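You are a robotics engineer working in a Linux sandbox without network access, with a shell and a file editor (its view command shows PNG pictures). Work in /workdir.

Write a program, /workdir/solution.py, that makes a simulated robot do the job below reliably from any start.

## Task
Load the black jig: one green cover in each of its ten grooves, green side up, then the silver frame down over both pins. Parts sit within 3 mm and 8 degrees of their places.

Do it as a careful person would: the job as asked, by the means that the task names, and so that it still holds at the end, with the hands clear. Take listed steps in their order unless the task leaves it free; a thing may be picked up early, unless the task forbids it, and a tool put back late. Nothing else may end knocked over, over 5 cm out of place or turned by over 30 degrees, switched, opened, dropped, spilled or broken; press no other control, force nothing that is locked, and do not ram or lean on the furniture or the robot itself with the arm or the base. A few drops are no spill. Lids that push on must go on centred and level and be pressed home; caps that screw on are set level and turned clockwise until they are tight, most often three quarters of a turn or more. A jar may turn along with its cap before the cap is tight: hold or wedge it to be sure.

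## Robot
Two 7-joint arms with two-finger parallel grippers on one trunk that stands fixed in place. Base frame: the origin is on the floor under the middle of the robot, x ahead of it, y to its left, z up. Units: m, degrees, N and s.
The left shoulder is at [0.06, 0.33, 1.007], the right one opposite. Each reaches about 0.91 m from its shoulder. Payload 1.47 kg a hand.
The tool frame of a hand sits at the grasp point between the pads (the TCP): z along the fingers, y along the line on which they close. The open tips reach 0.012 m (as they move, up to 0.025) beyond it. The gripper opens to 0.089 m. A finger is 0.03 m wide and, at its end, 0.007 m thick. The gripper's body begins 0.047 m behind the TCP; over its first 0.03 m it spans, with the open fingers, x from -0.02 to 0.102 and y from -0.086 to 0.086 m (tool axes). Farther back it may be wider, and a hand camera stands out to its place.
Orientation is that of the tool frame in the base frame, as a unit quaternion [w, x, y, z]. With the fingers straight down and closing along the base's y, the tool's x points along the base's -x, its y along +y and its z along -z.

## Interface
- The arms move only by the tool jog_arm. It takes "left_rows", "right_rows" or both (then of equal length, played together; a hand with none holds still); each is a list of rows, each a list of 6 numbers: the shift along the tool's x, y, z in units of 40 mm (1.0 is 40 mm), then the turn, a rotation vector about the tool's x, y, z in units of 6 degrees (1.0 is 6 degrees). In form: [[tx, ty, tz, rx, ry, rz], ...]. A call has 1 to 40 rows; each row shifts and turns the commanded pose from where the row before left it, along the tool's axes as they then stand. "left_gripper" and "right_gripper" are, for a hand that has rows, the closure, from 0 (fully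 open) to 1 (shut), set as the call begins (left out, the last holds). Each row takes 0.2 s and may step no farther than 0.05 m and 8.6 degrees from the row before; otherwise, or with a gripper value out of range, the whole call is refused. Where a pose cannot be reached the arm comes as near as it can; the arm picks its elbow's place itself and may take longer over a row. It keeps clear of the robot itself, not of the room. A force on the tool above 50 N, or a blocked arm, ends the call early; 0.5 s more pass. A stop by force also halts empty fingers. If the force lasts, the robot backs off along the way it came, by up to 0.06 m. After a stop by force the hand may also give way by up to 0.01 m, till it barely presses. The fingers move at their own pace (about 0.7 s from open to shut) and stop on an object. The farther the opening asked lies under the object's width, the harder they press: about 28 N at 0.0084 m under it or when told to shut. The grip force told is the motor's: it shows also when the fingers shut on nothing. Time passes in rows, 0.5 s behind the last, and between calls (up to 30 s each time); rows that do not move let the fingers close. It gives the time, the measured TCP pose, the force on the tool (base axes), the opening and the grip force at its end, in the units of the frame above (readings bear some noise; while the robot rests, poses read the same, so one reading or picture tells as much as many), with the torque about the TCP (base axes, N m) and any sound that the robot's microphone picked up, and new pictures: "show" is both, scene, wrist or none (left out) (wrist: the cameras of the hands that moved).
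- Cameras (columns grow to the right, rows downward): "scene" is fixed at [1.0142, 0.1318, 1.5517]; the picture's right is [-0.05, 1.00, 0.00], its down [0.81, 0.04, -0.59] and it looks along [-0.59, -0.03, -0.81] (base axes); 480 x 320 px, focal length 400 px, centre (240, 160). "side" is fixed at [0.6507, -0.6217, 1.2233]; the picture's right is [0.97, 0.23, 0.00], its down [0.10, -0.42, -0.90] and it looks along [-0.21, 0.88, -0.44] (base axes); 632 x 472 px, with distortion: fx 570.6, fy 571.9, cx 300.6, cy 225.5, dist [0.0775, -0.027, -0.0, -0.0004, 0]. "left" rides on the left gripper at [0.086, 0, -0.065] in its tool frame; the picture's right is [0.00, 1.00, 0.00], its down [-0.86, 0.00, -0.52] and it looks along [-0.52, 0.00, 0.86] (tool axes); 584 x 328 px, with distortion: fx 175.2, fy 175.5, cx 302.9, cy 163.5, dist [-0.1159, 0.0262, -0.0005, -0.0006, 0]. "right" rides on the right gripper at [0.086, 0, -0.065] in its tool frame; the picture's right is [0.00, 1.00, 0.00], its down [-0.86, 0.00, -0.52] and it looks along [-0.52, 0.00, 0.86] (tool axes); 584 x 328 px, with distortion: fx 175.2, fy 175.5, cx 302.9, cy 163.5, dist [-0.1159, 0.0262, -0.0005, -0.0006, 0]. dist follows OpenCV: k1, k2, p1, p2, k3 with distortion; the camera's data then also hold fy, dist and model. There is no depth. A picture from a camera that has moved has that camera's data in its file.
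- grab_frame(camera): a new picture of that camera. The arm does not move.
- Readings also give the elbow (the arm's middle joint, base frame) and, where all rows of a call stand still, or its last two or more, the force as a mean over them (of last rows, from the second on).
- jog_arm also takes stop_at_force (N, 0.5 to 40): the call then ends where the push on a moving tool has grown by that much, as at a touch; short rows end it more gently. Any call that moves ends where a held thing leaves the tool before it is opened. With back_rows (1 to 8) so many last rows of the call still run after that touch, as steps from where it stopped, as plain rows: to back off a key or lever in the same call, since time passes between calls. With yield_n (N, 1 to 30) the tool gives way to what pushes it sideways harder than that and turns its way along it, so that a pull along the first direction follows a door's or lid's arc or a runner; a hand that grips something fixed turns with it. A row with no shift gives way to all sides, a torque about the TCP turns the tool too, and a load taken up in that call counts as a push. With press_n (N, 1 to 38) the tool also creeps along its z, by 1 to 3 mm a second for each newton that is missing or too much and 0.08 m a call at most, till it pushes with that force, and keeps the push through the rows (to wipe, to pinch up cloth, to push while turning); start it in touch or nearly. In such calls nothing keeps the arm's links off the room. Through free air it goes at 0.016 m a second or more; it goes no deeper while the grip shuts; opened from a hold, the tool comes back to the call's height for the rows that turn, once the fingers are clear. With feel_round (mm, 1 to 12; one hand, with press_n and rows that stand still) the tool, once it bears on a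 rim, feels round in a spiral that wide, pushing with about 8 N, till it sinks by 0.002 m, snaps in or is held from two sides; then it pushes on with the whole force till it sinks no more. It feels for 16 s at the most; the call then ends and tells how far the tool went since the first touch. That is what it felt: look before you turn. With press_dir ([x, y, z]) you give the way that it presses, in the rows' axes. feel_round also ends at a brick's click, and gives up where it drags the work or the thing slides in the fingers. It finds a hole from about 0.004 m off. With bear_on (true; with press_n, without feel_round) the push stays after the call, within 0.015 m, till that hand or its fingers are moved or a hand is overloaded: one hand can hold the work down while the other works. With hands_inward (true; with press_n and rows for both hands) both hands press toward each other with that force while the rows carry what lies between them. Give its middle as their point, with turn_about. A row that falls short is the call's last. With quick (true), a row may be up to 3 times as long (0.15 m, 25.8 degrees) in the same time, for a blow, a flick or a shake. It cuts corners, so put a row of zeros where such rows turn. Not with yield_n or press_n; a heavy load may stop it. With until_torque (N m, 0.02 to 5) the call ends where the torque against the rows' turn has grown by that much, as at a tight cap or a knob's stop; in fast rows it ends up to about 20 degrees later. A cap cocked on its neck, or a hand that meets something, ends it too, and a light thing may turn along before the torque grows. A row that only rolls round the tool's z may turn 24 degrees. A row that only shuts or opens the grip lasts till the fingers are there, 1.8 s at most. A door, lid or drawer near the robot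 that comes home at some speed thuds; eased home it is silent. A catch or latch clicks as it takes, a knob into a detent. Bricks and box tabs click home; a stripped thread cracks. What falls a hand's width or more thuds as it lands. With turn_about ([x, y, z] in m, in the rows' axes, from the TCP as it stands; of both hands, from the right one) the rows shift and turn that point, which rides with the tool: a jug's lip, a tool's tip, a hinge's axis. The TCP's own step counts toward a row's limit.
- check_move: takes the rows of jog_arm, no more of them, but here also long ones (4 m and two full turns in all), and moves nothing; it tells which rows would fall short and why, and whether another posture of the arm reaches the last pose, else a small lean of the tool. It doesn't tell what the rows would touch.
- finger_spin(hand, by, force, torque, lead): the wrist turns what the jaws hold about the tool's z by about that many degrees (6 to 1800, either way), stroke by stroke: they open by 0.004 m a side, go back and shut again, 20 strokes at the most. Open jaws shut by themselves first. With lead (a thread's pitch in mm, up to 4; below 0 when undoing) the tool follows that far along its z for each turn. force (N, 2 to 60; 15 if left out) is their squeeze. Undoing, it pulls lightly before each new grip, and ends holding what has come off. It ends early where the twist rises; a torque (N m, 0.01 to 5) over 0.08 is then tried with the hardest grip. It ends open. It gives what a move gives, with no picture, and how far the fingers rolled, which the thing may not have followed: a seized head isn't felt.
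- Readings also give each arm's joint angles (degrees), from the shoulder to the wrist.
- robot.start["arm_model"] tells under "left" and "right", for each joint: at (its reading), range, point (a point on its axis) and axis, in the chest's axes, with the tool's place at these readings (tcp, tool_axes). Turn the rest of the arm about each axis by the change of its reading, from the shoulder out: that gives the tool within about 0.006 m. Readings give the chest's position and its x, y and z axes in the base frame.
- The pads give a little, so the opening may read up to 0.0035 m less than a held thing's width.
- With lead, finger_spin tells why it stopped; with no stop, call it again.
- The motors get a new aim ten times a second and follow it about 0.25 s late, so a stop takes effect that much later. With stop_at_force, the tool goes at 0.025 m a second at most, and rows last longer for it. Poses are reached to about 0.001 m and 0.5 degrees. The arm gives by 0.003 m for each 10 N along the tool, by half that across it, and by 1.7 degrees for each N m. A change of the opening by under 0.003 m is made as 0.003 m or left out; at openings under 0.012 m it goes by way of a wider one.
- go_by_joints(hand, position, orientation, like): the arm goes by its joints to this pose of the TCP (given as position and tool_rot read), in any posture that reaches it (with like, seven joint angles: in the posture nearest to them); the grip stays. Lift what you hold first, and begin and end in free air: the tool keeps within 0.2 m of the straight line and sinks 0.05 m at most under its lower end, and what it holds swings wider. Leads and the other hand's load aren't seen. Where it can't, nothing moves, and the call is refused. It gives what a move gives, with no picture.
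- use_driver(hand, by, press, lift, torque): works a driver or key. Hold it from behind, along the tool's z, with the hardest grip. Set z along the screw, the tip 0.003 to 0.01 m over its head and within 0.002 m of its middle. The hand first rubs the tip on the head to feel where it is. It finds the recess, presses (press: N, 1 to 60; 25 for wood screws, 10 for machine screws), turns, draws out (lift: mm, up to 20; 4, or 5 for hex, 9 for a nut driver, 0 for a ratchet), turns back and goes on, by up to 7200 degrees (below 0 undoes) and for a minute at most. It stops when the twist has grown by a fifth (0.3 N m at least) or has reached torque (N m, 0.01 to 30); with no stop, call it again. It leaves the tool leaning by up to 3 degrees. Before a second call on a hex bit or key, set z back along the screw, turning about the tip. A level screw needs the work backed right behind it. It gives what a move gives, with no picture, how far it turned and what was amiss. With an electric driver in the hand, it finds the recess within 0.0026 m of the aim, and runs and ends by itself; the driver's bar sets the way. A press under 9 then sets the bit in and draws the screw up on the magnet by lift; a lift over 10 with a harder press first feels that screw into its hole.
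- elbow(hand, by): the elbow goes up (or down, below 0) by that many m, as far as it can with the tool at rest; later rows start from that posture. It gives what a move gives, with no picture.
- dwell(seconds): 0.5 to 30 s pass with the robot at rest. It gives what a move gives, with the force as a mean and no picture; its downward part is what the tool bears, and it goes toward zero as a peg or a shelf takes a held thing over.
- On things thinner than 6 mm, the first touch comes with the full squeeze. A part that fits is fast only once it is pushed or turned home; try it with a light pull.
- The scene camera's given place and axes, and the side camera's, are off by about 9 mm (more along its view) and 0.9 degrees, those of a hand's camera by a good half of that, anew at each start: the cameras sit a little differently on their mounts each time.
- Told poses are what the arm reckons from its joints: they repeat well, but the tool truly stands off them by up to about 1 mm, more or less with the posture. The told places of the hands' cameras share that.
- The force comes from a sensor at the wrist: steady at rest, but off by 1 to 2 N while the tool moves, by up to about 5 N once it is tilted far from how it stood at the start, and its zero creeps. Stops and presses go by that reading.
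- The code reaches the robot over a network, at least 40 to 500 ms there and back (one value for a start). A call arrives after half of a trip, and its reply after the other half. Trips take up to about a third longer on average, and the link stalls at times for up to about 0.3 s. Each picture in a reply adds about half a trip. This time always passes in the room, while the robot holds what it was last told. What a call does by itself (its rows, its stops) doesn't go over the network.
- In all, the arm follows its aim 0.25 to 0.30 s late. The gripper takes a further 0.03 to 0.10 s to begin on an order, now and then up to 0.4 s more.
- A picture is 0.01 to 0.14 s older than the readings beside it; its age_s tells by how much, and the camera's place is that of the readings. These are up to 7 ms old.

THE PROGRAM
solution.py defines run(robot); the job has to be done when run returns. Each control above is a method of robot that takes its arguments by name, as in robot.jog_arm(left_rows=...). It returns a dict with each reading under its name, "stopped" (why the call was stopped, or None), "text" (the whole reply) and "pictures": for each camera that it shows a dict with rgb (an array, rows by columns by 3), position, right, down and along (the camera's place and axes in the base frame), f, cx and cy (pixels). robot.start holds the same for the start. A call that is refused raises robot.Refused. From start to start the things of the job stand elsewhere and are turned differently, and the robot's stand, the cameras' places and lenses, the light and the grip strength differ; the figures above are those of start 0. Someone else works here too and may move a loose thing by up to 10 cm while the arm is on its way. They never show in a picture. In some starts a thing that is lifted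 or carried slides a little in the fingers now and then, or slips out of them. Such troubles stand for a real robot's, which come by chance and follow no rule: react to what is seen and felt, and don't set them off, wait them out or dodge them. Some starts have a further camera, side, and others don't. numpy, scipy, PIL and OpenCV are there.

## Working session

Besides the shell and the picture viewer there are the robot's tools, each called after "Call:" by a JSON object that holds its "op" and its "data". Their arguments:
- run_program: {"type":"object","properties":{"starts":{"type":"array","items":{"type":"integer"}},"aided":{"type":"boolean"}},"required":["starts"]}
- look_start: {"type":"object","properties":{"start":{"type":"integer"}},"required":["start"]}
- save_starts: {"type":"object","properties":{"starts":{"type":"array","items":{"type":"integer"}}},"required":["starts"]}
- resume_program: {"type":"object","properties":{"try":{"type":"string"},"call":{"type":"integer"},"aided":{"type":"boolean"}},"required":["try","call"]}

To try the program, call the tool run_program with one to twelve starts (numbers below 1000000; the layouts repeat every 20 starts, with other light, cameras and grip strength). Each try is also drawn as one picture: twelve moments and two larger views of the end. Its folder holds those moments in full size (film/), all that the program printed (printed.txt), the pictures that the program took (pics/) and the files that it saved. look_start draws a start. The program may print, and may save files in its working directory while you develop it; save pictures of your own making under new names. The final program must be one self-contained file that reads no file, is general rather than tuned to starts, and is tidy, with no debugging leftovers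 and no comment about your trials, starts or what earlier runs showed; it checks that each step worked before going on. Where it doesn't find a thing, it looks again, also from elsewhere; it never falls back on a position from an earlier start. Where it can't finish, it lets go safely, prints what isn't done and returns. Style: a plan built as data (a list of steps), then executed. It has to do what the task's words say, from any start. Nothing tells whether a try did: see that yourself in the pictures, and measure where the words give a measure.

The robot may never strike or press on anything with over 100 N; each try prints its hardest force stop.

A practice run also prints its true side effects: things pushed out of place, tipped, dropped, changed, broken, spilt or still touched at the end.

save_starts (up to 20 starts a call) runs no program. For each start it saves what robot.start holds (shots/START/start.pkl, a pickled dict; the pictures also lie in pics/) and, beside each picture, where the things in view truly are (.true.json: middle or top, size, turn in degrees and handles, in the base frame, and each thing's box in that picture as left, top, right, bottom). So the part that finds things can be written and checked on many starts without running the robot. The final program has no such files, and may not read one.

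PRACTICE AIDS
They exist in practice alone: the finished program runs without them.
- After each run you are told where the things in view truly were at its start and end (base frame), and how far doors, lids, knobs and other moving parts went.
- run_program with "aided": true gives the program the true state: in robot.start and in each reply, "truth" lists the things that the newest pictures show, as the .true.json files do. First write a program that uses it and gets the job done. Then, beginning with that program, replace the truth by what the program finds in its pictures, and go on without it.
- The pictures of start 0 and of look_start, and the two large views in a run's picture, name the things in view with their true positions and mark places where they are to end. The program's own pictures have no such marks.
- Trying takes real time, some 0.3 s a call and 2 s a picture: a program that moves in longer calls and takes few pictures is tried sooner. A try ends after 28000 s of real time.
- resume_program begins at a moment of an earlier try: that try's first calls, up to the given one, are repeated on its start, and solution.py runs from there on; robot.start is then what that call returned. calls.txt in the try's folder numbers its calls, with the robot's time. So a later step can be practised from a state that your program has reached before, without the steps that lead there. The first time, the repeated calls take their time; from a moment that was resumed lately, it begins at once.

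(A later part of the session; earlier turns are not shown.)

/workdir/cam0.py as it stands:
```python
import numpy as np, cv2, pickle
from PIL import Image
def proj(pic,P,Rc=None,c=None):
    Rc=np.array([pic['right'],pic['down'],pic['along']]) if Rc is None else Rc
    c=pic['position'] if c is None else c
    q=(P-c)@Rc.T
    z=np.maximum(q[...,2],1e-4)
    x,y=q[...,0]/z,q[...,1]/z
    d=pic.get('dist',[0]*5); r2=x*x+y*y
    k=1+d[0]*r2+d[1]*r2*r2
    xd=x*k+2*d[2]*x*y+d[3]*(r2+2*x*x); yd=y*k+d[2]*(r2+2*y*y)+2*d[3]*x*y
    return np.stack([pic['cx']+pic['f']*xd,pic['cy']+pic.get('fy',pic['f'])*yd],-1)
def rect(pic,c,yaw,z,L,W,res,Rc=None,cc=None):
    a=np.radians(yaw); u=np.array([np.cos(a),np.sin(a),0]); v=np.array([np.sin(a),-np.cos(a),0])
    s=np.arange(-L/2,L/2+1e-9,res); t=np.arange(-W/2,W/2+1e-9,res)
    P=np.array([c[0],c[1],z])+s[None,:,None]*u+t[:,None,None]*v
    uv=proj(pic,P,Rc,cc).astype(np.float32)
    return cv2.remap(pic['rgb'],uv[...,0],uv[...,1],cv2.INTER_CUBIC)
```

View /workdir/m_scene.png

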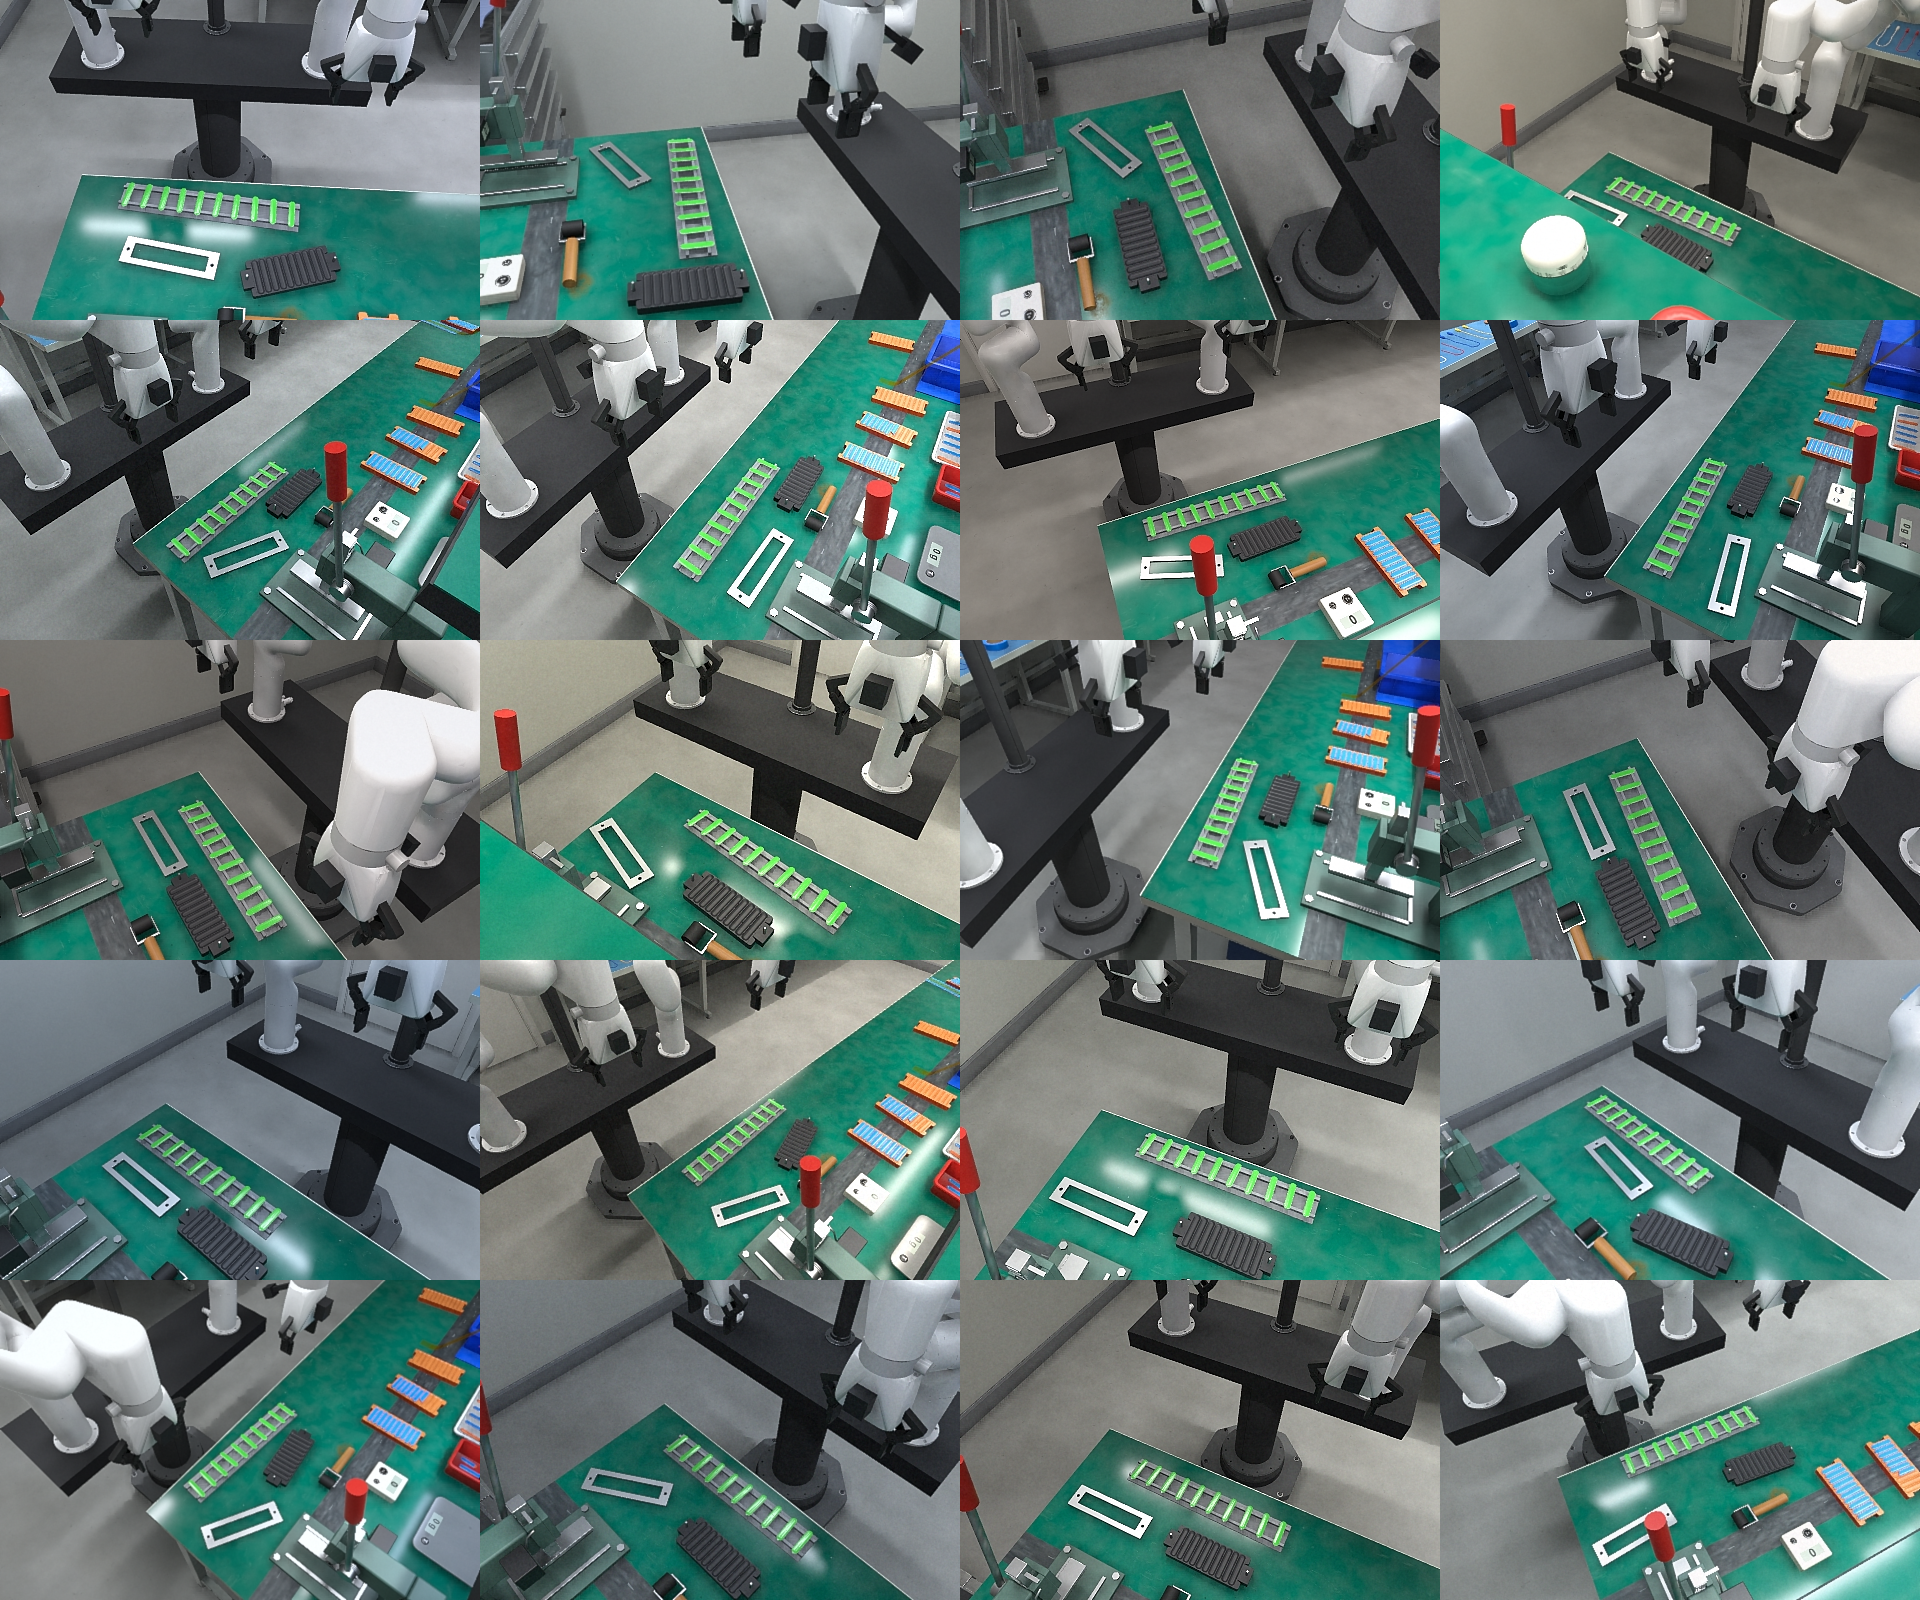

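View /workdir/m_hand.png

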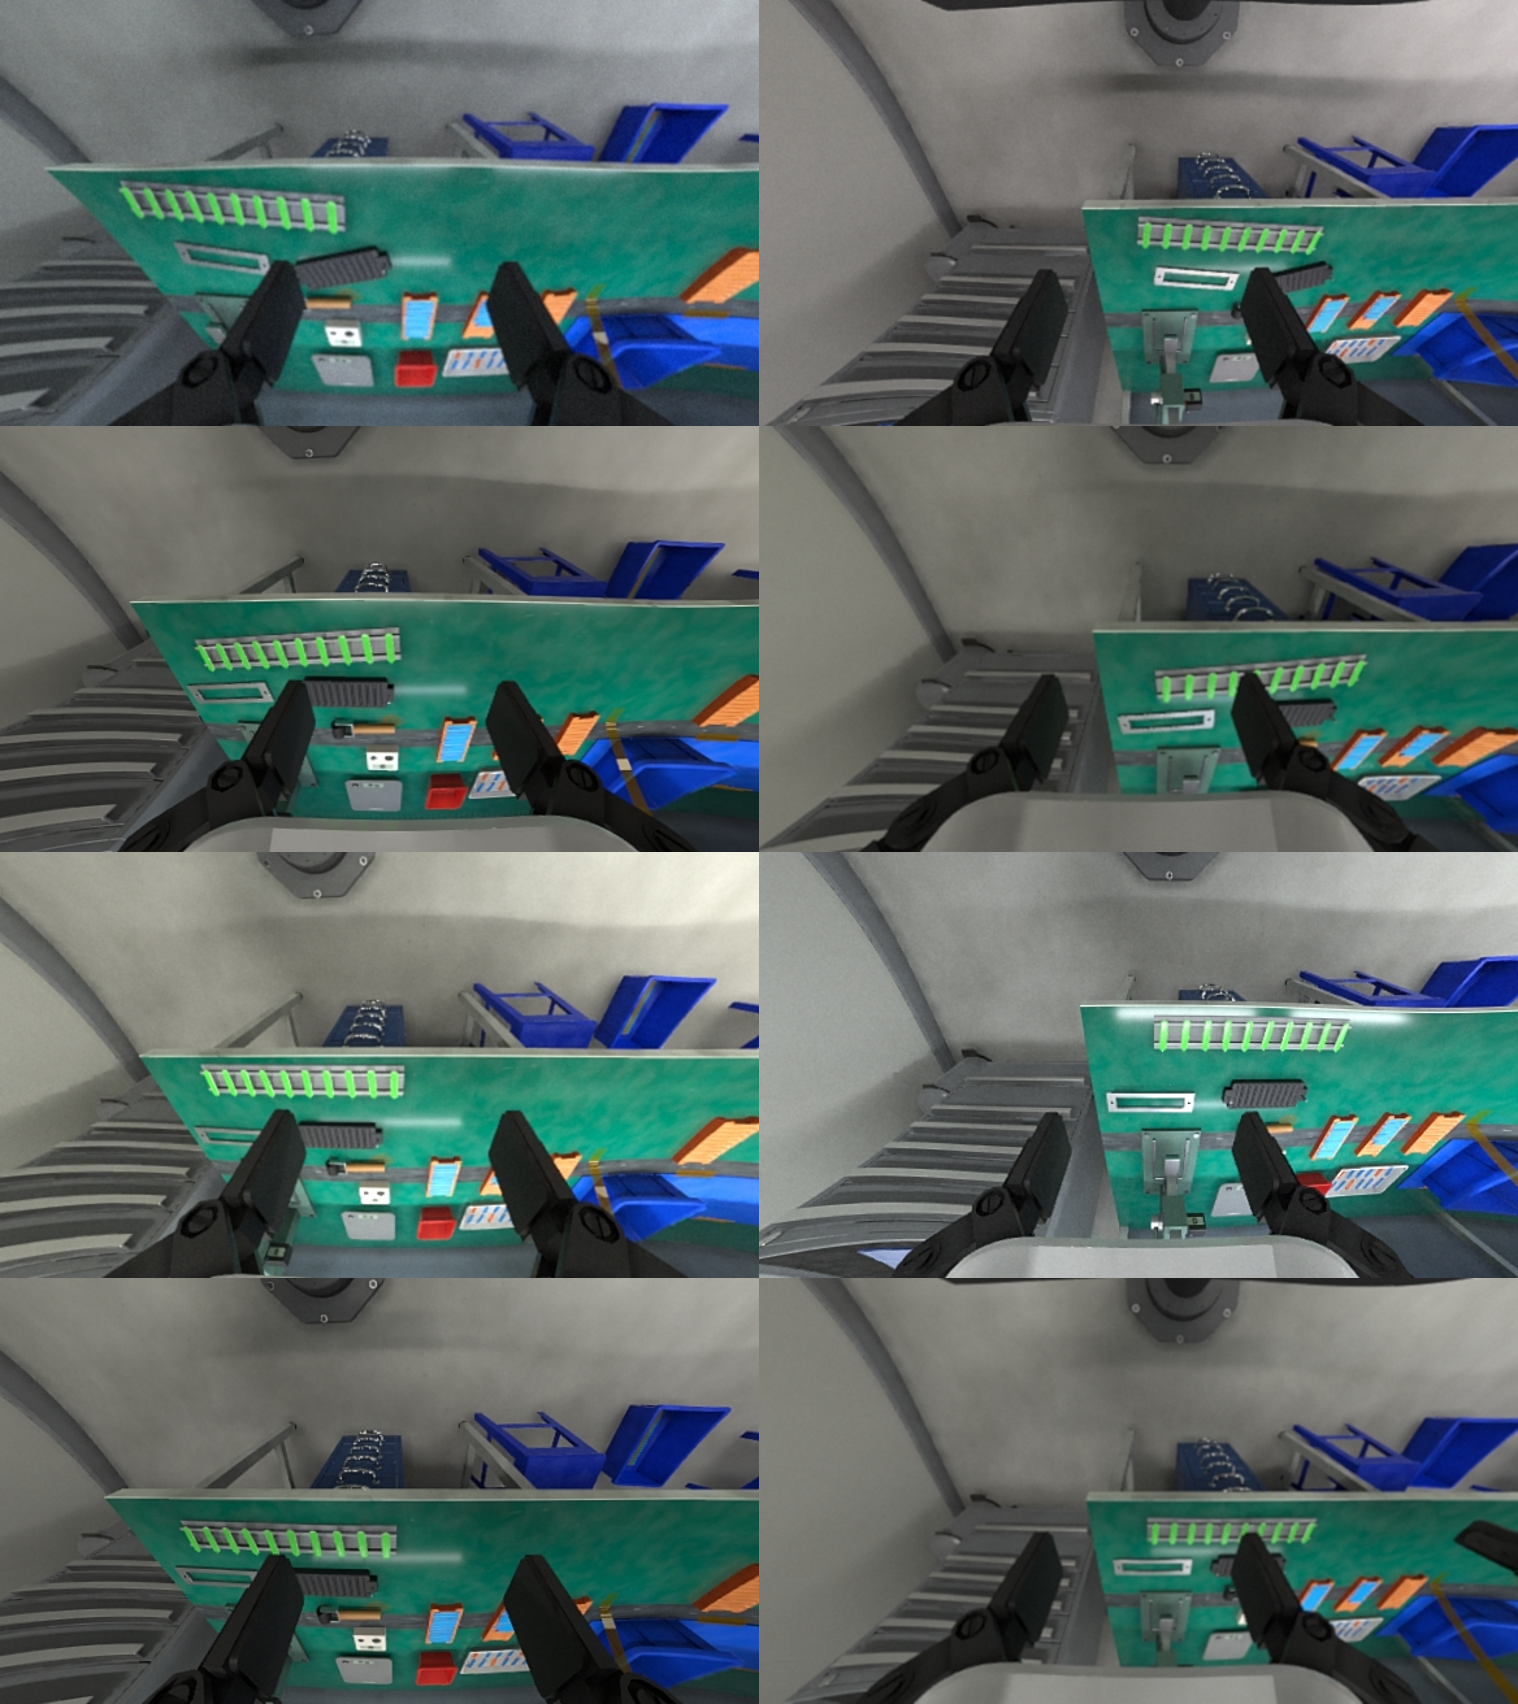

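```bash
cd /workdir; python -c "
import pickle,numpy as np
for s in range(20):
    d=pickle.load(open(f'shots/{s}/start.pkl','rb'))
    if s==0: print(d.keys()); print(d['arm_model']['left']); print({k:v for k,v in d['pictures']['left'].items() if k!='rgb'})
    print(s,d['chest position'],d['left_joint angles'],d['right_joint angles'])
"; head -40 runs/004_start2/printed.txt | cut -c1-220; tail -5 runs/006_start2/calls.txt
```

```text
dict_keys(['stopped', 'text', 'time_s', 'left_position', 'left_tool_rot', 'left_ft_force', 'left_moment', 'left_gripper_width', 'left_grasp_force', 'left_joint angles', 'left_elbow', 'right_position', 'right_tool_rot', 'right_ft_force', 'right_moment', 'right_gripper_width', 'right_grasp_force', 'right_joint angles', 'right_elbow', 'chest position', 'chest axes', 'pictures', 'arm_model'])
{'at': [72.39, -31.48, -58.79, 121.0, -27.2, 77.98, -156.18], 'range': [[-175.0, 175.0], [-116.0, 118.0], [-175.0, 175.0], [-3.0, 181.0], [-175.0, 175.0], [-95.0, 178.0], [-175.0, 175.0]], 'point': [[0.06, 0.33, 0.0], [0.06, 0.33, 0.0], [0.0137, 0.4759, 0.2499], [0.0635, 0.4673, 0.2641], [0.3974, 0.3584, 0.2606], [0.3974, 0.3584, 0.2606], [0.467, 0.3277, 0.1637]], 'axis': [[0.0, 0.0, -1.0], [0.9531, 0.3026, 0.0], [0.158, -0.4978, -0.8528], [0.2732, 0.852, -0.4467], [-0.8948, 0.3956, 0.2072], [0.4045, 0.9146, 0.0006], [-0.0013, -0.0001, 1.0]], 'slides': [False, False, False, False, False, False, False], 'tcp': [0.4672, 0.3277, 0.0139], 'tool_axes': [[-1.0, 0.0006, -0.0013], [0.0006, 1.0, 0.0001], [0.0013, 0.0001, -1.0]]}
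{'position': array([0.381 , 0.3283, 1.0843]), 'right': array([ 9.e-04,  1.e+00, -6.e-04]), 'down': array([ 8.556e-01, -5.000e-04,  5.177e-01]), 'along': array([ 0.5177, -0.0009, -0.8556]), 'f': 175.2, 'cx': 302.9, 'cy': 163.5, 'fy': 175.5, 'dist': array([-0.1159,  0.0262, -0.0005, -0.0006,  0.    ]), 'model': 'radial', 'age_s': 0.04}
0 [-0.0, 0.0, 1.0072] [72.4, -31.5, -58.8, 121.0, -27.2, 78.0, -156.2] [61.4, -22.0, -22.5, 118.8, -8.3, 81.8, -138.3]
1 [-0.0001, -0.0, 1.0071] [37.5, -21.6, -15.4, 121.4, -5.7, 79.6, -155.8] [83.4, -17.5, -49.8, 115.1, -13.6, 76.7, -142.0]
2 [0.0001, -0.0001, 1.0068] [58.9, -28.9, -21.5, 118.7, -10.2, 88.5, -139.8] [85.3, -23.3, -50.3, 114.8, -18.0, 81.0, -139.7]
3 [-0.0, -0.0002, 1.0068] [84.3, -30.4, -68.1, 111.4, -28.3, 82.0, -156.5] [29.6, 0.3, 3.9, 110.9, 0.0, 68.8, -146.5]
4 [0.0, -0.0001, 1.007] [37.8, -21.2, -15.5, 122.4, -5.7, 78.1, -155.5] [82.6, -23.7, -50.2, 121.4, -18.7, 75.0, -140.1]
5 [0.0001, -0.0001, 1.0069] [39.5, -12.4, -13.6, 123.7, -3.1, 68.3, -152.7] [83.2, -27.0, -48.5, 116.3, -20.1, 82.7, -139.3]
6 [-0.0001, 0.0, 1.0069] [65.5, -43.0, -37.2, 126.9, -24.3, 89.7, -143.4] [45.5, -15.1, -7.4, 115.5, -2.0, 79.5, -141.3]
7 [0.0, 0.0001, 1.007] [39.2, -14.2, -14.1, 124.4, -3.7, 69.3, -153.3] [90.8, -46.0, -50.8, 111.6, -34.5, 99.6, -136.1]
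8 [0.0001, -0.0, 1.0071] [-91.6, -21.6, 65.3, 114.8, 20.2, 75.5, 146.8] [42.7, -12.7, -3.9, 110.0, -0.9, 82.6, -141.0]
9 [0.0002, -0.0001, 1.007] [76.3, -48.6, -47.8, 117.1, -34.2, 98.4, -145.6] [36.0, -9.2, 4.0, 113.0, 0.7, 76.2, -140.0]
10 [-0.0, -0.0001, 1.0073] [38.1, -20.0, -15.9, 127.5, -5.7, 71.9, -155.1] [60.3, -21.9, -21.3, 116.9, -7.9, 83.6, -138.8]
11 [-0.0, 0.0001, 1.0068] [84.1, -33.5, -50.9, 124.8, -25.7, 79.0, -136.4] [35.8, -6.8, -6.4, 113.4, -0.8, 73.4, -150.3]
12 [-0.0, -0.0, 1.0069] [60.3, -19.5, -20.8, 112.8, -6.8, 85.4, -138.6] [73.5, -43.0, -42.1, 126.8, -27.3, 88.0, -139.0]
13 [0.0002, 0.0001, 1.0069] [-55.8, -20.1, 38.4, 111.2, 12.3, 84.9, 159.7] [37.0, -7.4, 4.3, 111.1, 0.6, 76.3, -138.8]
14 [0.0002, 0.0001, 1.007] [-55.6, -31.7, 45.8, 122.4, 22.4, 81.6, 162.3] [4.9, 11.4, 27.3, 83.3, -5.2, 86.6, -148.0]
15 [-0.0001, 0.0001, 1.0069] [61.5, -27.1, -23.4, 120.9, -10.5, 84.3, -138.5] [83.4, -18.6, -49.6, 114.6, -14.3, 78.2, -141.5]
16 [0.0001, -0.0002, 1.007] [21.6, -3.3, 3.7, 108.5, 0.2, 74.7, -154.7] [66.1, -31.3, -48.6, 125.3, -23.5, 77.7, -152.7]
17 [-0.0, -0.0, 1.007] [-57.2, -34.6, 44.1, 124.5, 23.5, 82.6, 158.1] [37.6, -7.6, 3.7, 109.9, 0.5, 77.7, -138.9]
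18 [-0.0, 0.0, 1.0073] [74.9, -35.2, -52.8, 127.8, -28.1, 77.0, -145.4] [60.3, -21.8, -21.3, 116.8, -7.8, 83.7, -138.8]
19 [0.0, -0.0, 1.007] [-35.3, -21.5, 21.6, 126.3, 8.0, 74.0, 162.6] [11.2, 21.3, 27.4, 81.9, -9.8, 79.1, -141.2]
right t 2.9 go [ 0.33 -0.5   1.05] err mm [-0.7 -1.1  0.2] deg [0.06 0.1  0.1 ] F [0.2, 0.0, -0.2] w 0.0888 0.0 [39.8, -55.1, -45.5, 129.0, -35.9, 95.1, -114.0] None
left t 5.3 go [0.55 0.15 0.95] err mm [ 0.9 -0.2  0.4] deg [ 0.07  0.25 -0.08] F [0.1, -0.1, -0.2] w 0.0888 0.2 [50.8, 13.1, -33.4, 105.9, 8.0, 63.6, -145.6] None
left t 7.7 go [0.7008 0.1094 0.865 ] err mm [ 0.09 -0.31 -0.2 ] deg [0.11 0.02 0.04] F [0.0, -0.1, -0.3] w 0.0888 0.1 [33.6, 51.3, -26.1, 61.7, 21.3, 71.4, -150.6] None
left t 11.0 go [0.6494 0.1608 0.865 ] err mm [-0.01 -0.21 -0.1 ] deg [-0.09 -0.07  0.05] F [0.2, 0.0, -0.1] w 0.0888 0.0 [45.9, 39.9, -40.0, 87.2, 27.7, 62.9, -110.1] None
left t 14.2 go [0.577  0.1545 0.865 ] err mm [-0.2  -0.18  0.2 ] deg [-0.06 -0.1  -0.  ] F [0.2, 0.0, 0.1] w 0.0888 0.1 [64.4, 31.4, -52.8, 106.2, 29.6, 57.2, -61.0] None
left t 17.7 go [0.534 0.08  0.865] err mm [ 0.3 -0.4  0.3] deg [-0.11 -0.11  0.11] F [0.1, 0.3, 0.1] w 0.0888 0.1 [82.5, 36.8, -64.2, 107.8, 38.4, 60.3, 2.4] None
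left t 20.9 go [0.5647 0.0141 0.865 ] err mm [ 0.28 -1.02  0.2 ] deg [-0.05  0.1   0.16] F [0.0, 0.1, 0.0] w 0.0888 0.0 [78.4, 50.5, -65.0, 90.4, 47.8, 70.7, 54.8] None
left t 23.8 go [ 0.62  -0.006  0.865] err mm [ 0.  -0.1  0.2] deg [-0.08 -0.24  0.16] F [0.0, 0.2, 0.0] w 0.0888 0.0 [67.0, 60.7, -64.9, 70.9, 53.6, 78.9, 96.6] None
left t 28.0 go [0.564 0.08  0.835] err mm [-0.4 -0.   0.1] deg [-0.11  0.   -0.11] F [0.1, 0.0, 0.0] w 0.0888 0.0 [74.9, 43.4, -59.4, 102.1, 43.0, 60.4, -0.8] None
left t 30.4 go [0.5838 0.08   0.815 ] err mm [-0.55 -0.1   0.14] deg [-0.36 -0.06  0.07] F [0.1, -0.2, 0.2] w 0.0888 0.1 [80.9, 43.7, -58.7, 112.2, 49.6, 37.7, -4.1] None
left t 32.6 go [0.608  0.08   0.8007] err mm [-0.22 -0.   -0.31] deg [0.   0.09 0.  ] F [0.2, 0.1, 0.2] w 0.0888 0.1 [80.8, 47.0, -52.5, 115.7, 62.4, 16.2, -12.2] None
left t 34.9 go [0.6538 0.08   0.815 ] err mm [ 0.05  0.5  -0.16] deg [-0.11  0.18 -0.01] F [0.0, 0.2, 0.2] w 0.0888 0.0 [67.9, 51.9, -54.9, 95.4, 49.6, 44.6, -3.9] None
left t 37.5 go [0.484  0.08   0.8509] err mm [-0.02 -0.3  -0.42] deg [ 0.12 -0.02  0.1 ] F [0.3, 0.0, 0.1] w 0.0888 0.1 [83.0, 35.7, -63.4, 109.4, 38.1, 68.9, 2.8] None
left t 41.0 go [0.6133 0.1936 0.8011] err mm [ 0.3   0.23 -0.35] deg [-0.07 -0.02  0.02] F [0.1, 0.0, 0.1] w 0.0888 0.0 [50.2, 36.3, -43.0, 108.5, 46.0, 45.5, -79.0] None
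left t 43.2 go [0.6133 0.0936 0.8011] err mm [-0.2  -0.07  0.05] deg [-0.07 -0.02  0.02] F [-0.1, 0.1, 0.2] w 0.0888 0.0 [57.6, 41.0, -42.5, 101.4, 46.5, 47.0, -68.1] None
left t 46.7 go [0.4766 0.08   0.8011] err mm [ 0.21 -0.5   0.65] deg [-0.02 -0.1   0.23] F [0.3, 0.2, 0.0] w 0.0888 0.0 [99.2, 35.4, -66.1, 129.4, 47.7, 35.6, 0.4] None
left t 48.8 go [0.464 0.13  0.8  ] err mm [-0.6 -0.7  0.6] deg [-0.23 -0.11  0.34] F [0.3, 0.1, 0.1] w 0.0888 0.0 [92.8, 31.5, -67.5, 129.9, 42.9, 45.5, -3.8] None
left t 52.0 go [0.6  0.24 0.85] err mm [-0.6 -0.4 -0.4] deg [-0.11  0.    0.34] F [0.0, 0.0, 0.1] w 0.0127 0.0 [61.0, 39.4, -61.3, 105.6, 40.2, 59.9, -16.4] None
left t 53.6 go [0.6   0.24  0.794] err mm [-0.1 -0.8  0.1] deg [-0.11  0.    0.34] F [0.0, 0.1, 0.0] w 0.0127 0.1 [57.9, 44.6, -56.3, 106.8, 45.9, 54.7, -19.5] None
left t 58.9 go [0.6   0.24  0.778] err mm [-0.6 -1.3  7.4] deg [-0.11  0.    0.34] F [0.0, -0.1, 0.7] w 0.0127 0.1 [57.4, 45.3, -55.3, 106.9, 46.6, 53.8, -19.8] stopped in row 23 (left hand): the force on the tool change
["left joints allow a turn about the tool's z of: [220.0, -200.0]", "stopped in row 23 (left hand): the force on the tool changed by as much as was asked; the commanded pose now lies on the row's line, as far along as th
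touch 0.6 0.24 0 [0.5994 0.2387 0.7854] [0.0, -0.1, 0.7]
left t 60.5 go [0.5994 0.2387 0.7861] err mm [0.1 0.1 0.2] deg [0. 0. 0.] F [0.1, -0.1, 0.2] w 0.0127 0.0 [57.4, 45.2, -55.4, 106.9, 46.5, 53.8, -19.8] None
    [0.5995 0.2388 0.7863] [0.02, -0.17, 0.33]
left t 62.3 go [0.5994 0.2387 0.7868] err mm [ 0.1  0.1 -0.6] deg [0. 0. 0.] F [0.1, -0.1, 0.1] w 0.0127 0.0 [57.4, 45.2, -55.4, 107.0, 46.5, 53.8, -19.8] None
    [0.5995 0.2388 0.7862] [0.1, -0.08, 0.05]
left t 64.7 go [0.5994 0.2387 0.7875] err mm [ 0.5  1.  -0. ] deg [0. 0. 0.] F [0.2, 0.0, 0.1] w 0.0127 0.1 [57.3, 45.1, -55.5, 106.9, 46.4, 53.9, -19.8] None
    [0.5999 0.2397 0.7875] [0.15, -0.12, 0.04]
left t 65.9 go [0.6  0.24 0.85] err mm [0.2 1.  0.2] deg [ 0.   -0.11  0.  ] F [0.1, 0.5, 0.5] w 0.0127 0.1 [60.4, 38.9, -60.6, 105.7, 39.6, 59.5, -16.2] None
left t 67.1 go [0.6  0.24 0.85] err mm [ 0.8  1.  -0.4] deg [ 0.02 -0.06 -0.23] F [0.0, 0.1, 0.1] w 0.0127 0.1 [69.4, 34.5, -64.1, 117.8, 45.1, 41.5, -20.6] None
left t 68.7 go [0.6   0.24  0.794] err mm [ 0.1  1.2 -0.2] deg [ 0.02  0.07 -0.23] F [0.0, 0.0, 0.1] w 0.0127 0.0 [62.8, 38.8, -54.9, 118.3, 51.8, 35.5, -25.0] None
left t 72.4 go [0.6   0.24  0.778] err mm [ 0.2  0.9 10. ] deg [ 0.02  0.07 -0.23] F [0.1, -0.1, 0.2] w 0.0127 0.1 [62.1, 39.3, -53.9, 118.2, 52.6, 34.9, -25.5] stopped in row 14 (left hand): the force on the tool change
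["left joints allow a turn about the tool's z of: [230.0, -210.0]", "stopped in row 14 (left hand): the force on the tool changed by as much as was asked; the commanded pose now lies on the row's line, as far along as th
touch 0.6 0.24 12 [0.6002 0.2409 0.788 ] [0.1, -0.1, 0.2]
left t 74.1 go [0.6002 0.2409 0.7887] err mm [ 0.   0.  -0.7] deg [0. 0. 0.] F [0.0, 0.0, 0.1] w 0.0127 0.2 [62.1, 39.3, -53.9, 118.2, 52.6, 34.9, -25.5] None
    [0.6002 0.2409 0.788 ] [0.05, -0.01, 0.16]
left t 75.7 go [0.6002 0.2409 0.7894] err mm [-0.1  0.1 -0.5] deg [0. 0. 0.] F [0.1, 0.1, 0.0] w 0.0127 0.1 [62.2, 39.2, -54.0, 118.3, 52.4, 35.0, -25.4] None
    [0.6001 0.241  0.7889] [0.14, 0.03, 0.08]
left t 77.3 go [0.6002 0.2409 0.7901] err mm [-0.2  0.1 -0.3] deg [0. 0. 0.] F [0.1, 0.2, -0.1] w 0.0127 0.1 [62.3, 39.1, -54.2, 118.3, 52.3, 35.0, -25.3] None
    [0.6    0.241  0.7898] [0.11, 0.1, -0.07]
190 311.9 s grab_frame
191 316.5 s jog_arm
192 316.8 s grab_frame
193 323.4 s jog_arm
194 323.7 s grab_frame
```

```bash
cd /workdir; cat ba0.py; python -c "
import pickle
for r in ('003','004','005','006'):
    try:
        L=pickle.load(open(f'runs/{r}_start2/log.pkl','rb')); print(r,len(L),[(i,l['tag']) for i,l in enumerate(L)])
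    except Exception as e: print(e)
"
```

```text
import numpy as np, cv2, pickle
from scipy.spatial.transform import Rotation as Rot
from scipy.optimize import least_squares
from scipy.ndimage import map_coordinates
from cam0 import *
def seg(a,b,step=0.003):
    a,b=np.array(a,float),np.array(b,float); n=max(2,int(np.linalg.norm(b-a)/step)); t=(np.arange(n)+.5)/n
    d=(b-a)/np.linalg.norm(b-a); return np.c_[a+t[:,None]*(b-a),np.tile([d[1],-d[0]],(n,1))]
def arc(c,r,a0,a1,n,sign=1):
    a=np.radians(np.linspace(a0,a1,n)); N=np.c_[np.cos(a),np.sin(a)]; return np.c_[c+r*N,sign*N]
def sym(parts):
    q=np.vstack([np.c_[p,np.full(len(p),k)] for k,p in enumerate(parts)])
    return np.vstack([q*[sx,sy,sx,sy,1] for sx in(1,-1) for sy in(1,-1)])
JIG=sym([seg((0.079,0.036),(0,0.036)),seg((0.084,0.024),(0.084,0.032)),seg((0.096,0.018),(0.088,0.018)),seg((0.098,0),(0.098,0.016))])
FRAME=sym([seg((0.096,0.028),(0,0.028)),seg((0.098,0),(0.098,0.026)),seg((0,0.016),(0.074,0.016)),seg((0.076,0.014),(0.076,0)),arc(np.array([0.087,0]),0.0035,15,165,6,-1)])
COVER=sym([seg((0.024,0.0062),(0,0.0062)),arc(np.array([0.0245,0]),0.0062,25,85,4)])
MOD={'jig':(JIG,0.775),'frame':(FRAME,0.768),'cover':(COVER,0.775)}
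def chan(rgb,kind):
    R,G,B=[rgb[...,i].astype(np.float32) for i in range(3)]
    return {'jig':R-0.6*G,'frame':R-0.3*G,'cover':G-B}[kind]
MOUNT=np.array([[0,1,0],[-0.856,0,-0.517],[-0.517,0,0.856]]); MOUNT/=np.linalg.norm(MOUNT,axis=1)[:,None]
def campose(l,e,src):
    p=l['pic']
    if src=='cam': Rc=np.array([p['right'],p['down'],p['along']]); c=p['position']; Rt=Rc.T@MOUNT
    else:
        Rt,t=(l['R'],l['p']) if src=='tcp' else (l['cR'],l['cp'])
        if src=='mix': Rt=np.array([p['right'],p['down'],p['along']]).T@MOUNT; t=l['p']
        c=t+Rt@[0.086,0,-0.065]
    return MOUNT@(Rt@Rot.from_rotvec(e[3:6]).as_matrix()).T, c+Rt@e[:3]
def pts(kind,pose,dims,dz=0):
    M,z=MOD[kind]; a=pose[2]; Rz=np.array([[np.cos(a),-np.sin(a)],[np.sin(a),np.cos(a)]])
    xy=M[:,:2]+M[:,2:4]*dims[M[:,4].astype(int)][:,None]
    if kind=='frame': xy=xy+(M[:,4:5]==4)*np.sign(M[:,:1])*[[dims[5],0]]
    return np.c_[xy@Rz.T+pose[:2],np.full(len(M),z+dz)],np.c_[M[:,2:4]@Rz.T,np.zeros(len(M))]
def search(img,uv,n,rad):
    t=np.arange(-rad-1,rad+1.01,0.25)
    xy=uv[:,None]+t[None,:,None]*n[:,None]
    v=cv2.remap(img,xy[...,0].astype(np.float32),xy[...,1].astype(np.float32),cv2.INTER_CUBIC)
    g=v[:,:-6]-v[:,6:]; tt=t[3:-3]
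    k=np.argmax(g*np.exp(-0.5*(tt/rad)**2),1); k=np.clip(k,1,len(tt)-2); i=np.arange(len(k))
    a,b,c=g[i,k-1],g[i,k],g[i,k+1]
    off=np.clip(0.5*(a-c)/np.minimum(a-2*b+c,-1e-6),-1,1)
    return tt[k]+0.25*off,b
def visible(uv):
    u,v=uv.T
    return (u>4)&(u<579)&(v>4)&(v<270)&~((v>178)&(np.abs(np.abs(u-298)-85)<30+(v-178)*0.7))
def run(log,src,free_dims=True,verbose=True,per_view=False):
    objs={}
    for l in log:
        l['objs']=[]
        for t in l['truth']:
            kind={'black grooved jig':'jig','hold-down frame':'frame','green cover':'cover'}.get(t['name'])
            if kind:
                key=(kind,round(t['centre'][0]/0.004),round(t['centre'][1]/0.004))
                objs.setdefault(key,[t['centre'][0],t['centre'][1],np.radians(t['yaw'])]); l['objs'].append(key)
    keys=list(objs); hands=sorted({l['hand'] for l in log})
    x=np.r_[np.zeros(6*len(hands)),np.zeros(18+3),np.concatenate([objs[k] for k in keys])]
    o=6*len(hands); KI={'jig':0,'frame':1,'cover':2}
    def parts(x,l,key):
        h=hands.index(l['hand']); ki=KI[key[0]]; i=o+21+3*keys.index(key)
        return campose(l,x[6*h:6*h+6],src),pts(key[0],x[i:i+3],x[o+6*ki:o+6*ki+6],x[o+18+ki])
    for rad in (10,8,5,3,2,2):
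        obs=[]
        for l in log:
            for key in l['objs']:
                (Rc,c),(P,N)=parts(x,l,key)
                uv=proj(l['pic'],P,Rc,c); n=proj(l['pic'],P+1e-4*N,Rc,c)-uv
                T=proj(l['pic'],P+1e-4*np.c_[-N[:,1],N[:,0],N[:,2]],Rc,c)-uv
                n2=np.c_[T[:,1],-T[:,0]]; n2*=np.sign((n2*n).sum(1))[:,None]; n=n2/np.linalg.norm(n2,axis=1)[:,None]
                d=P-c; ok=visible(uv)&(d@Rc[2]>0.02)&(np.hypot(d[:,0],d[:,1])<(1.0 if key[0]=='cover' else 1.6)*-d[:,2])
                if ok.sum()<8: continue
                s,g=search(chan(l['pic']['rgb'],key[0]),uv,n,rad); ok&=g>8
                obs.append((l,key,ok,uv[ok]+s[ok,None]*n[ok],n[ok]))
        def res(x,split=False):
            out=[]
            for l,key,ok,q,n in obs:
                (Rc,c),(P,N)=parts(x,l,key)
                out.append(((proj(l['pic'],P[ok],Rc,c)-q)*n).sum(1))
            if split: return out
            return np.concatenate(out+[x[o:o+21]/(0.002 if (free_dims and rad<6) else 1e-6)])
        r=least_squares(res,x,loss='soft_l1' if rad>4 else 'cauchy',f_scale=0.5,x_scale=1e-3,max_nfev=8); x=r.x
    if verbose:
        rr=res(x,True); print(src,'median abs px',np.median(np.abs(np.concatenate(rr))).round(3))
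        for h in range(len(hands)): print(hands[h],np.round(x[6*h:6*h+3]*1e3,2),np.round(np.degrees(x[6*h+3:6*h+6]),2))
        print('dims',np.round(x[o:o+18].reshape(3,6)*1e3,2).tolist(),'dz',np.round(x[o+18:o+21]*1e3,2))
        for k in keys:
            i=o+21+3*keys.index(k)
            if k[0]!='cover': print(k,np.round((x[i:i+2]-objs[k][:2])*1e3,2),np.round(np.degrees(x[i+2]-objs[k][2]),2))
    return x,obs,res
if __name__=='__main__':
    log=pickle.load(open('runs/004_start2/log.pkl','rb'))
    for src in ('cam','tcp','mix'):
        run([l for l in log if l['hand']=='left'],src)
        run([l for l in log if l['hand']=='right'],src)
003 18 [(0, 'jig0.92'), (1, 'jig0.86'), (2, 'jig0.83'), (3, 'jigfar'), (4, 'jig'), (5, 'jigalong'), (6, 'cov'), (7, 'cov'), (8, 's'), (9, 'g0'), (10, 'g0.3'), (11, 'g0.6'), (12, 'g0.7'), (13, 'g0.75'), (14, 'g0.8'), (15, 'g0.85'), (16, 'g0.9'), (17, 'g1.0')]
004 25 [(0, 'cal'), (1, 'cal'), (2, 'cal'), (3, 'cal'), (4, 'cal'), (5, 'cal'), (6, 'jig'), (7, 'jig'), (8, 'jig'), (9, 'jig'), (10, 'jig'), (11, 'jig'), (12, 'jig'), (13, 'cov'), (14, 'cov'), (15, 'cal'), (16, 'cal'), (17, 'cal'), (18, 'cal'), (19, 'cal'), (20, 'frame'), (21, 'frame'), (22, 'frame'), (23, 'jig'), (24, 'jig')]
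005 36 [(0, 'held'), (1, 'over'), (2, 'touch'), (3, 'released'), (4, 'after'), (5, 'held'), (6, 'over'), (7, 'released'), (8, 'after'), (9, 'held'), (10, 'over'), (11, 'released'), (12, 'after'), (13, 'held'), (14, 'over'), (15, 'released'), (16, 'after'), (17, 'held'), (18, 'over'), (19, 'released'), (20, 'after'), (21, 'held'), (22, 'over'), (23, 'released'), (24, 'after'), (25, 'held'), (26, 'over'), (27, 'touch'), (28, 'released'), (29, 'after'), (30, 'held'), (31, 'over'), (32, 'touch'), (33, 'released'), (34, 'after'), (35, 's')]
006 53 [(0, 'above'), (1, 'high'), (2, 'over'), (3, 'after'), (4, 'above'), (5, 'high'), (6, 'over'), (7, 'after'), (8, 'above'), (9, 'high'), (10, 'over'), (11, 'after'), (12, 'above'), (13, 'high'), (14, 'over'), (15, 'after'), (16, 'above'), (17, 'high'), (18, 'over'), (19, 'after'), (20, 'above'), (21, 'high'), (22, 'over'), (23, 'after'), (24, 'above'), (25, 'high'), (26, 'over'), (27, 'after'), (28, 'above'), (29, 'high'), (30, 'over'), (31, 'after'), (32, 'above'), (33, 'high'), (34, 'over'), (35, 'after'), (36, 'above'), (37, 'high'), (38, 'over'), (39, 'after'), (40, 'loaded'), (41, 'fabove'), (42, 'fheld'), (43, 'fover'), (44, 's'), (45, 'fdown'), (46, 'fafter'), (47, 'final'), (48, 'eabove'), (49, 'eheld'), (50, 's'), (51, 'eheld'), (52, 'eheld')]
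```

```bash
cd /workdir; python -c "
import pickle,numpy as np
from PIL import Image
def sel(r,idx):
    L=pickle.load(open(f'runs/{r}_start2/log.pkl','rb')); return [Image.fromarray(np.asarray(L[i]['pic']['rgb']).astype('uint8')) for i in idx]
ims=sel('004',[0,2,4,10])+sel('006',[17,18,19,43])
W=Image.new('RGB',(876*2,492*4))
for k,i in enumerate(ims): W.paste(i.resize((876,492),Image.BICUBIC),((k%2)*876,(k//2)*492))
W.save('m.png')
"
```

```text
(no output)
```

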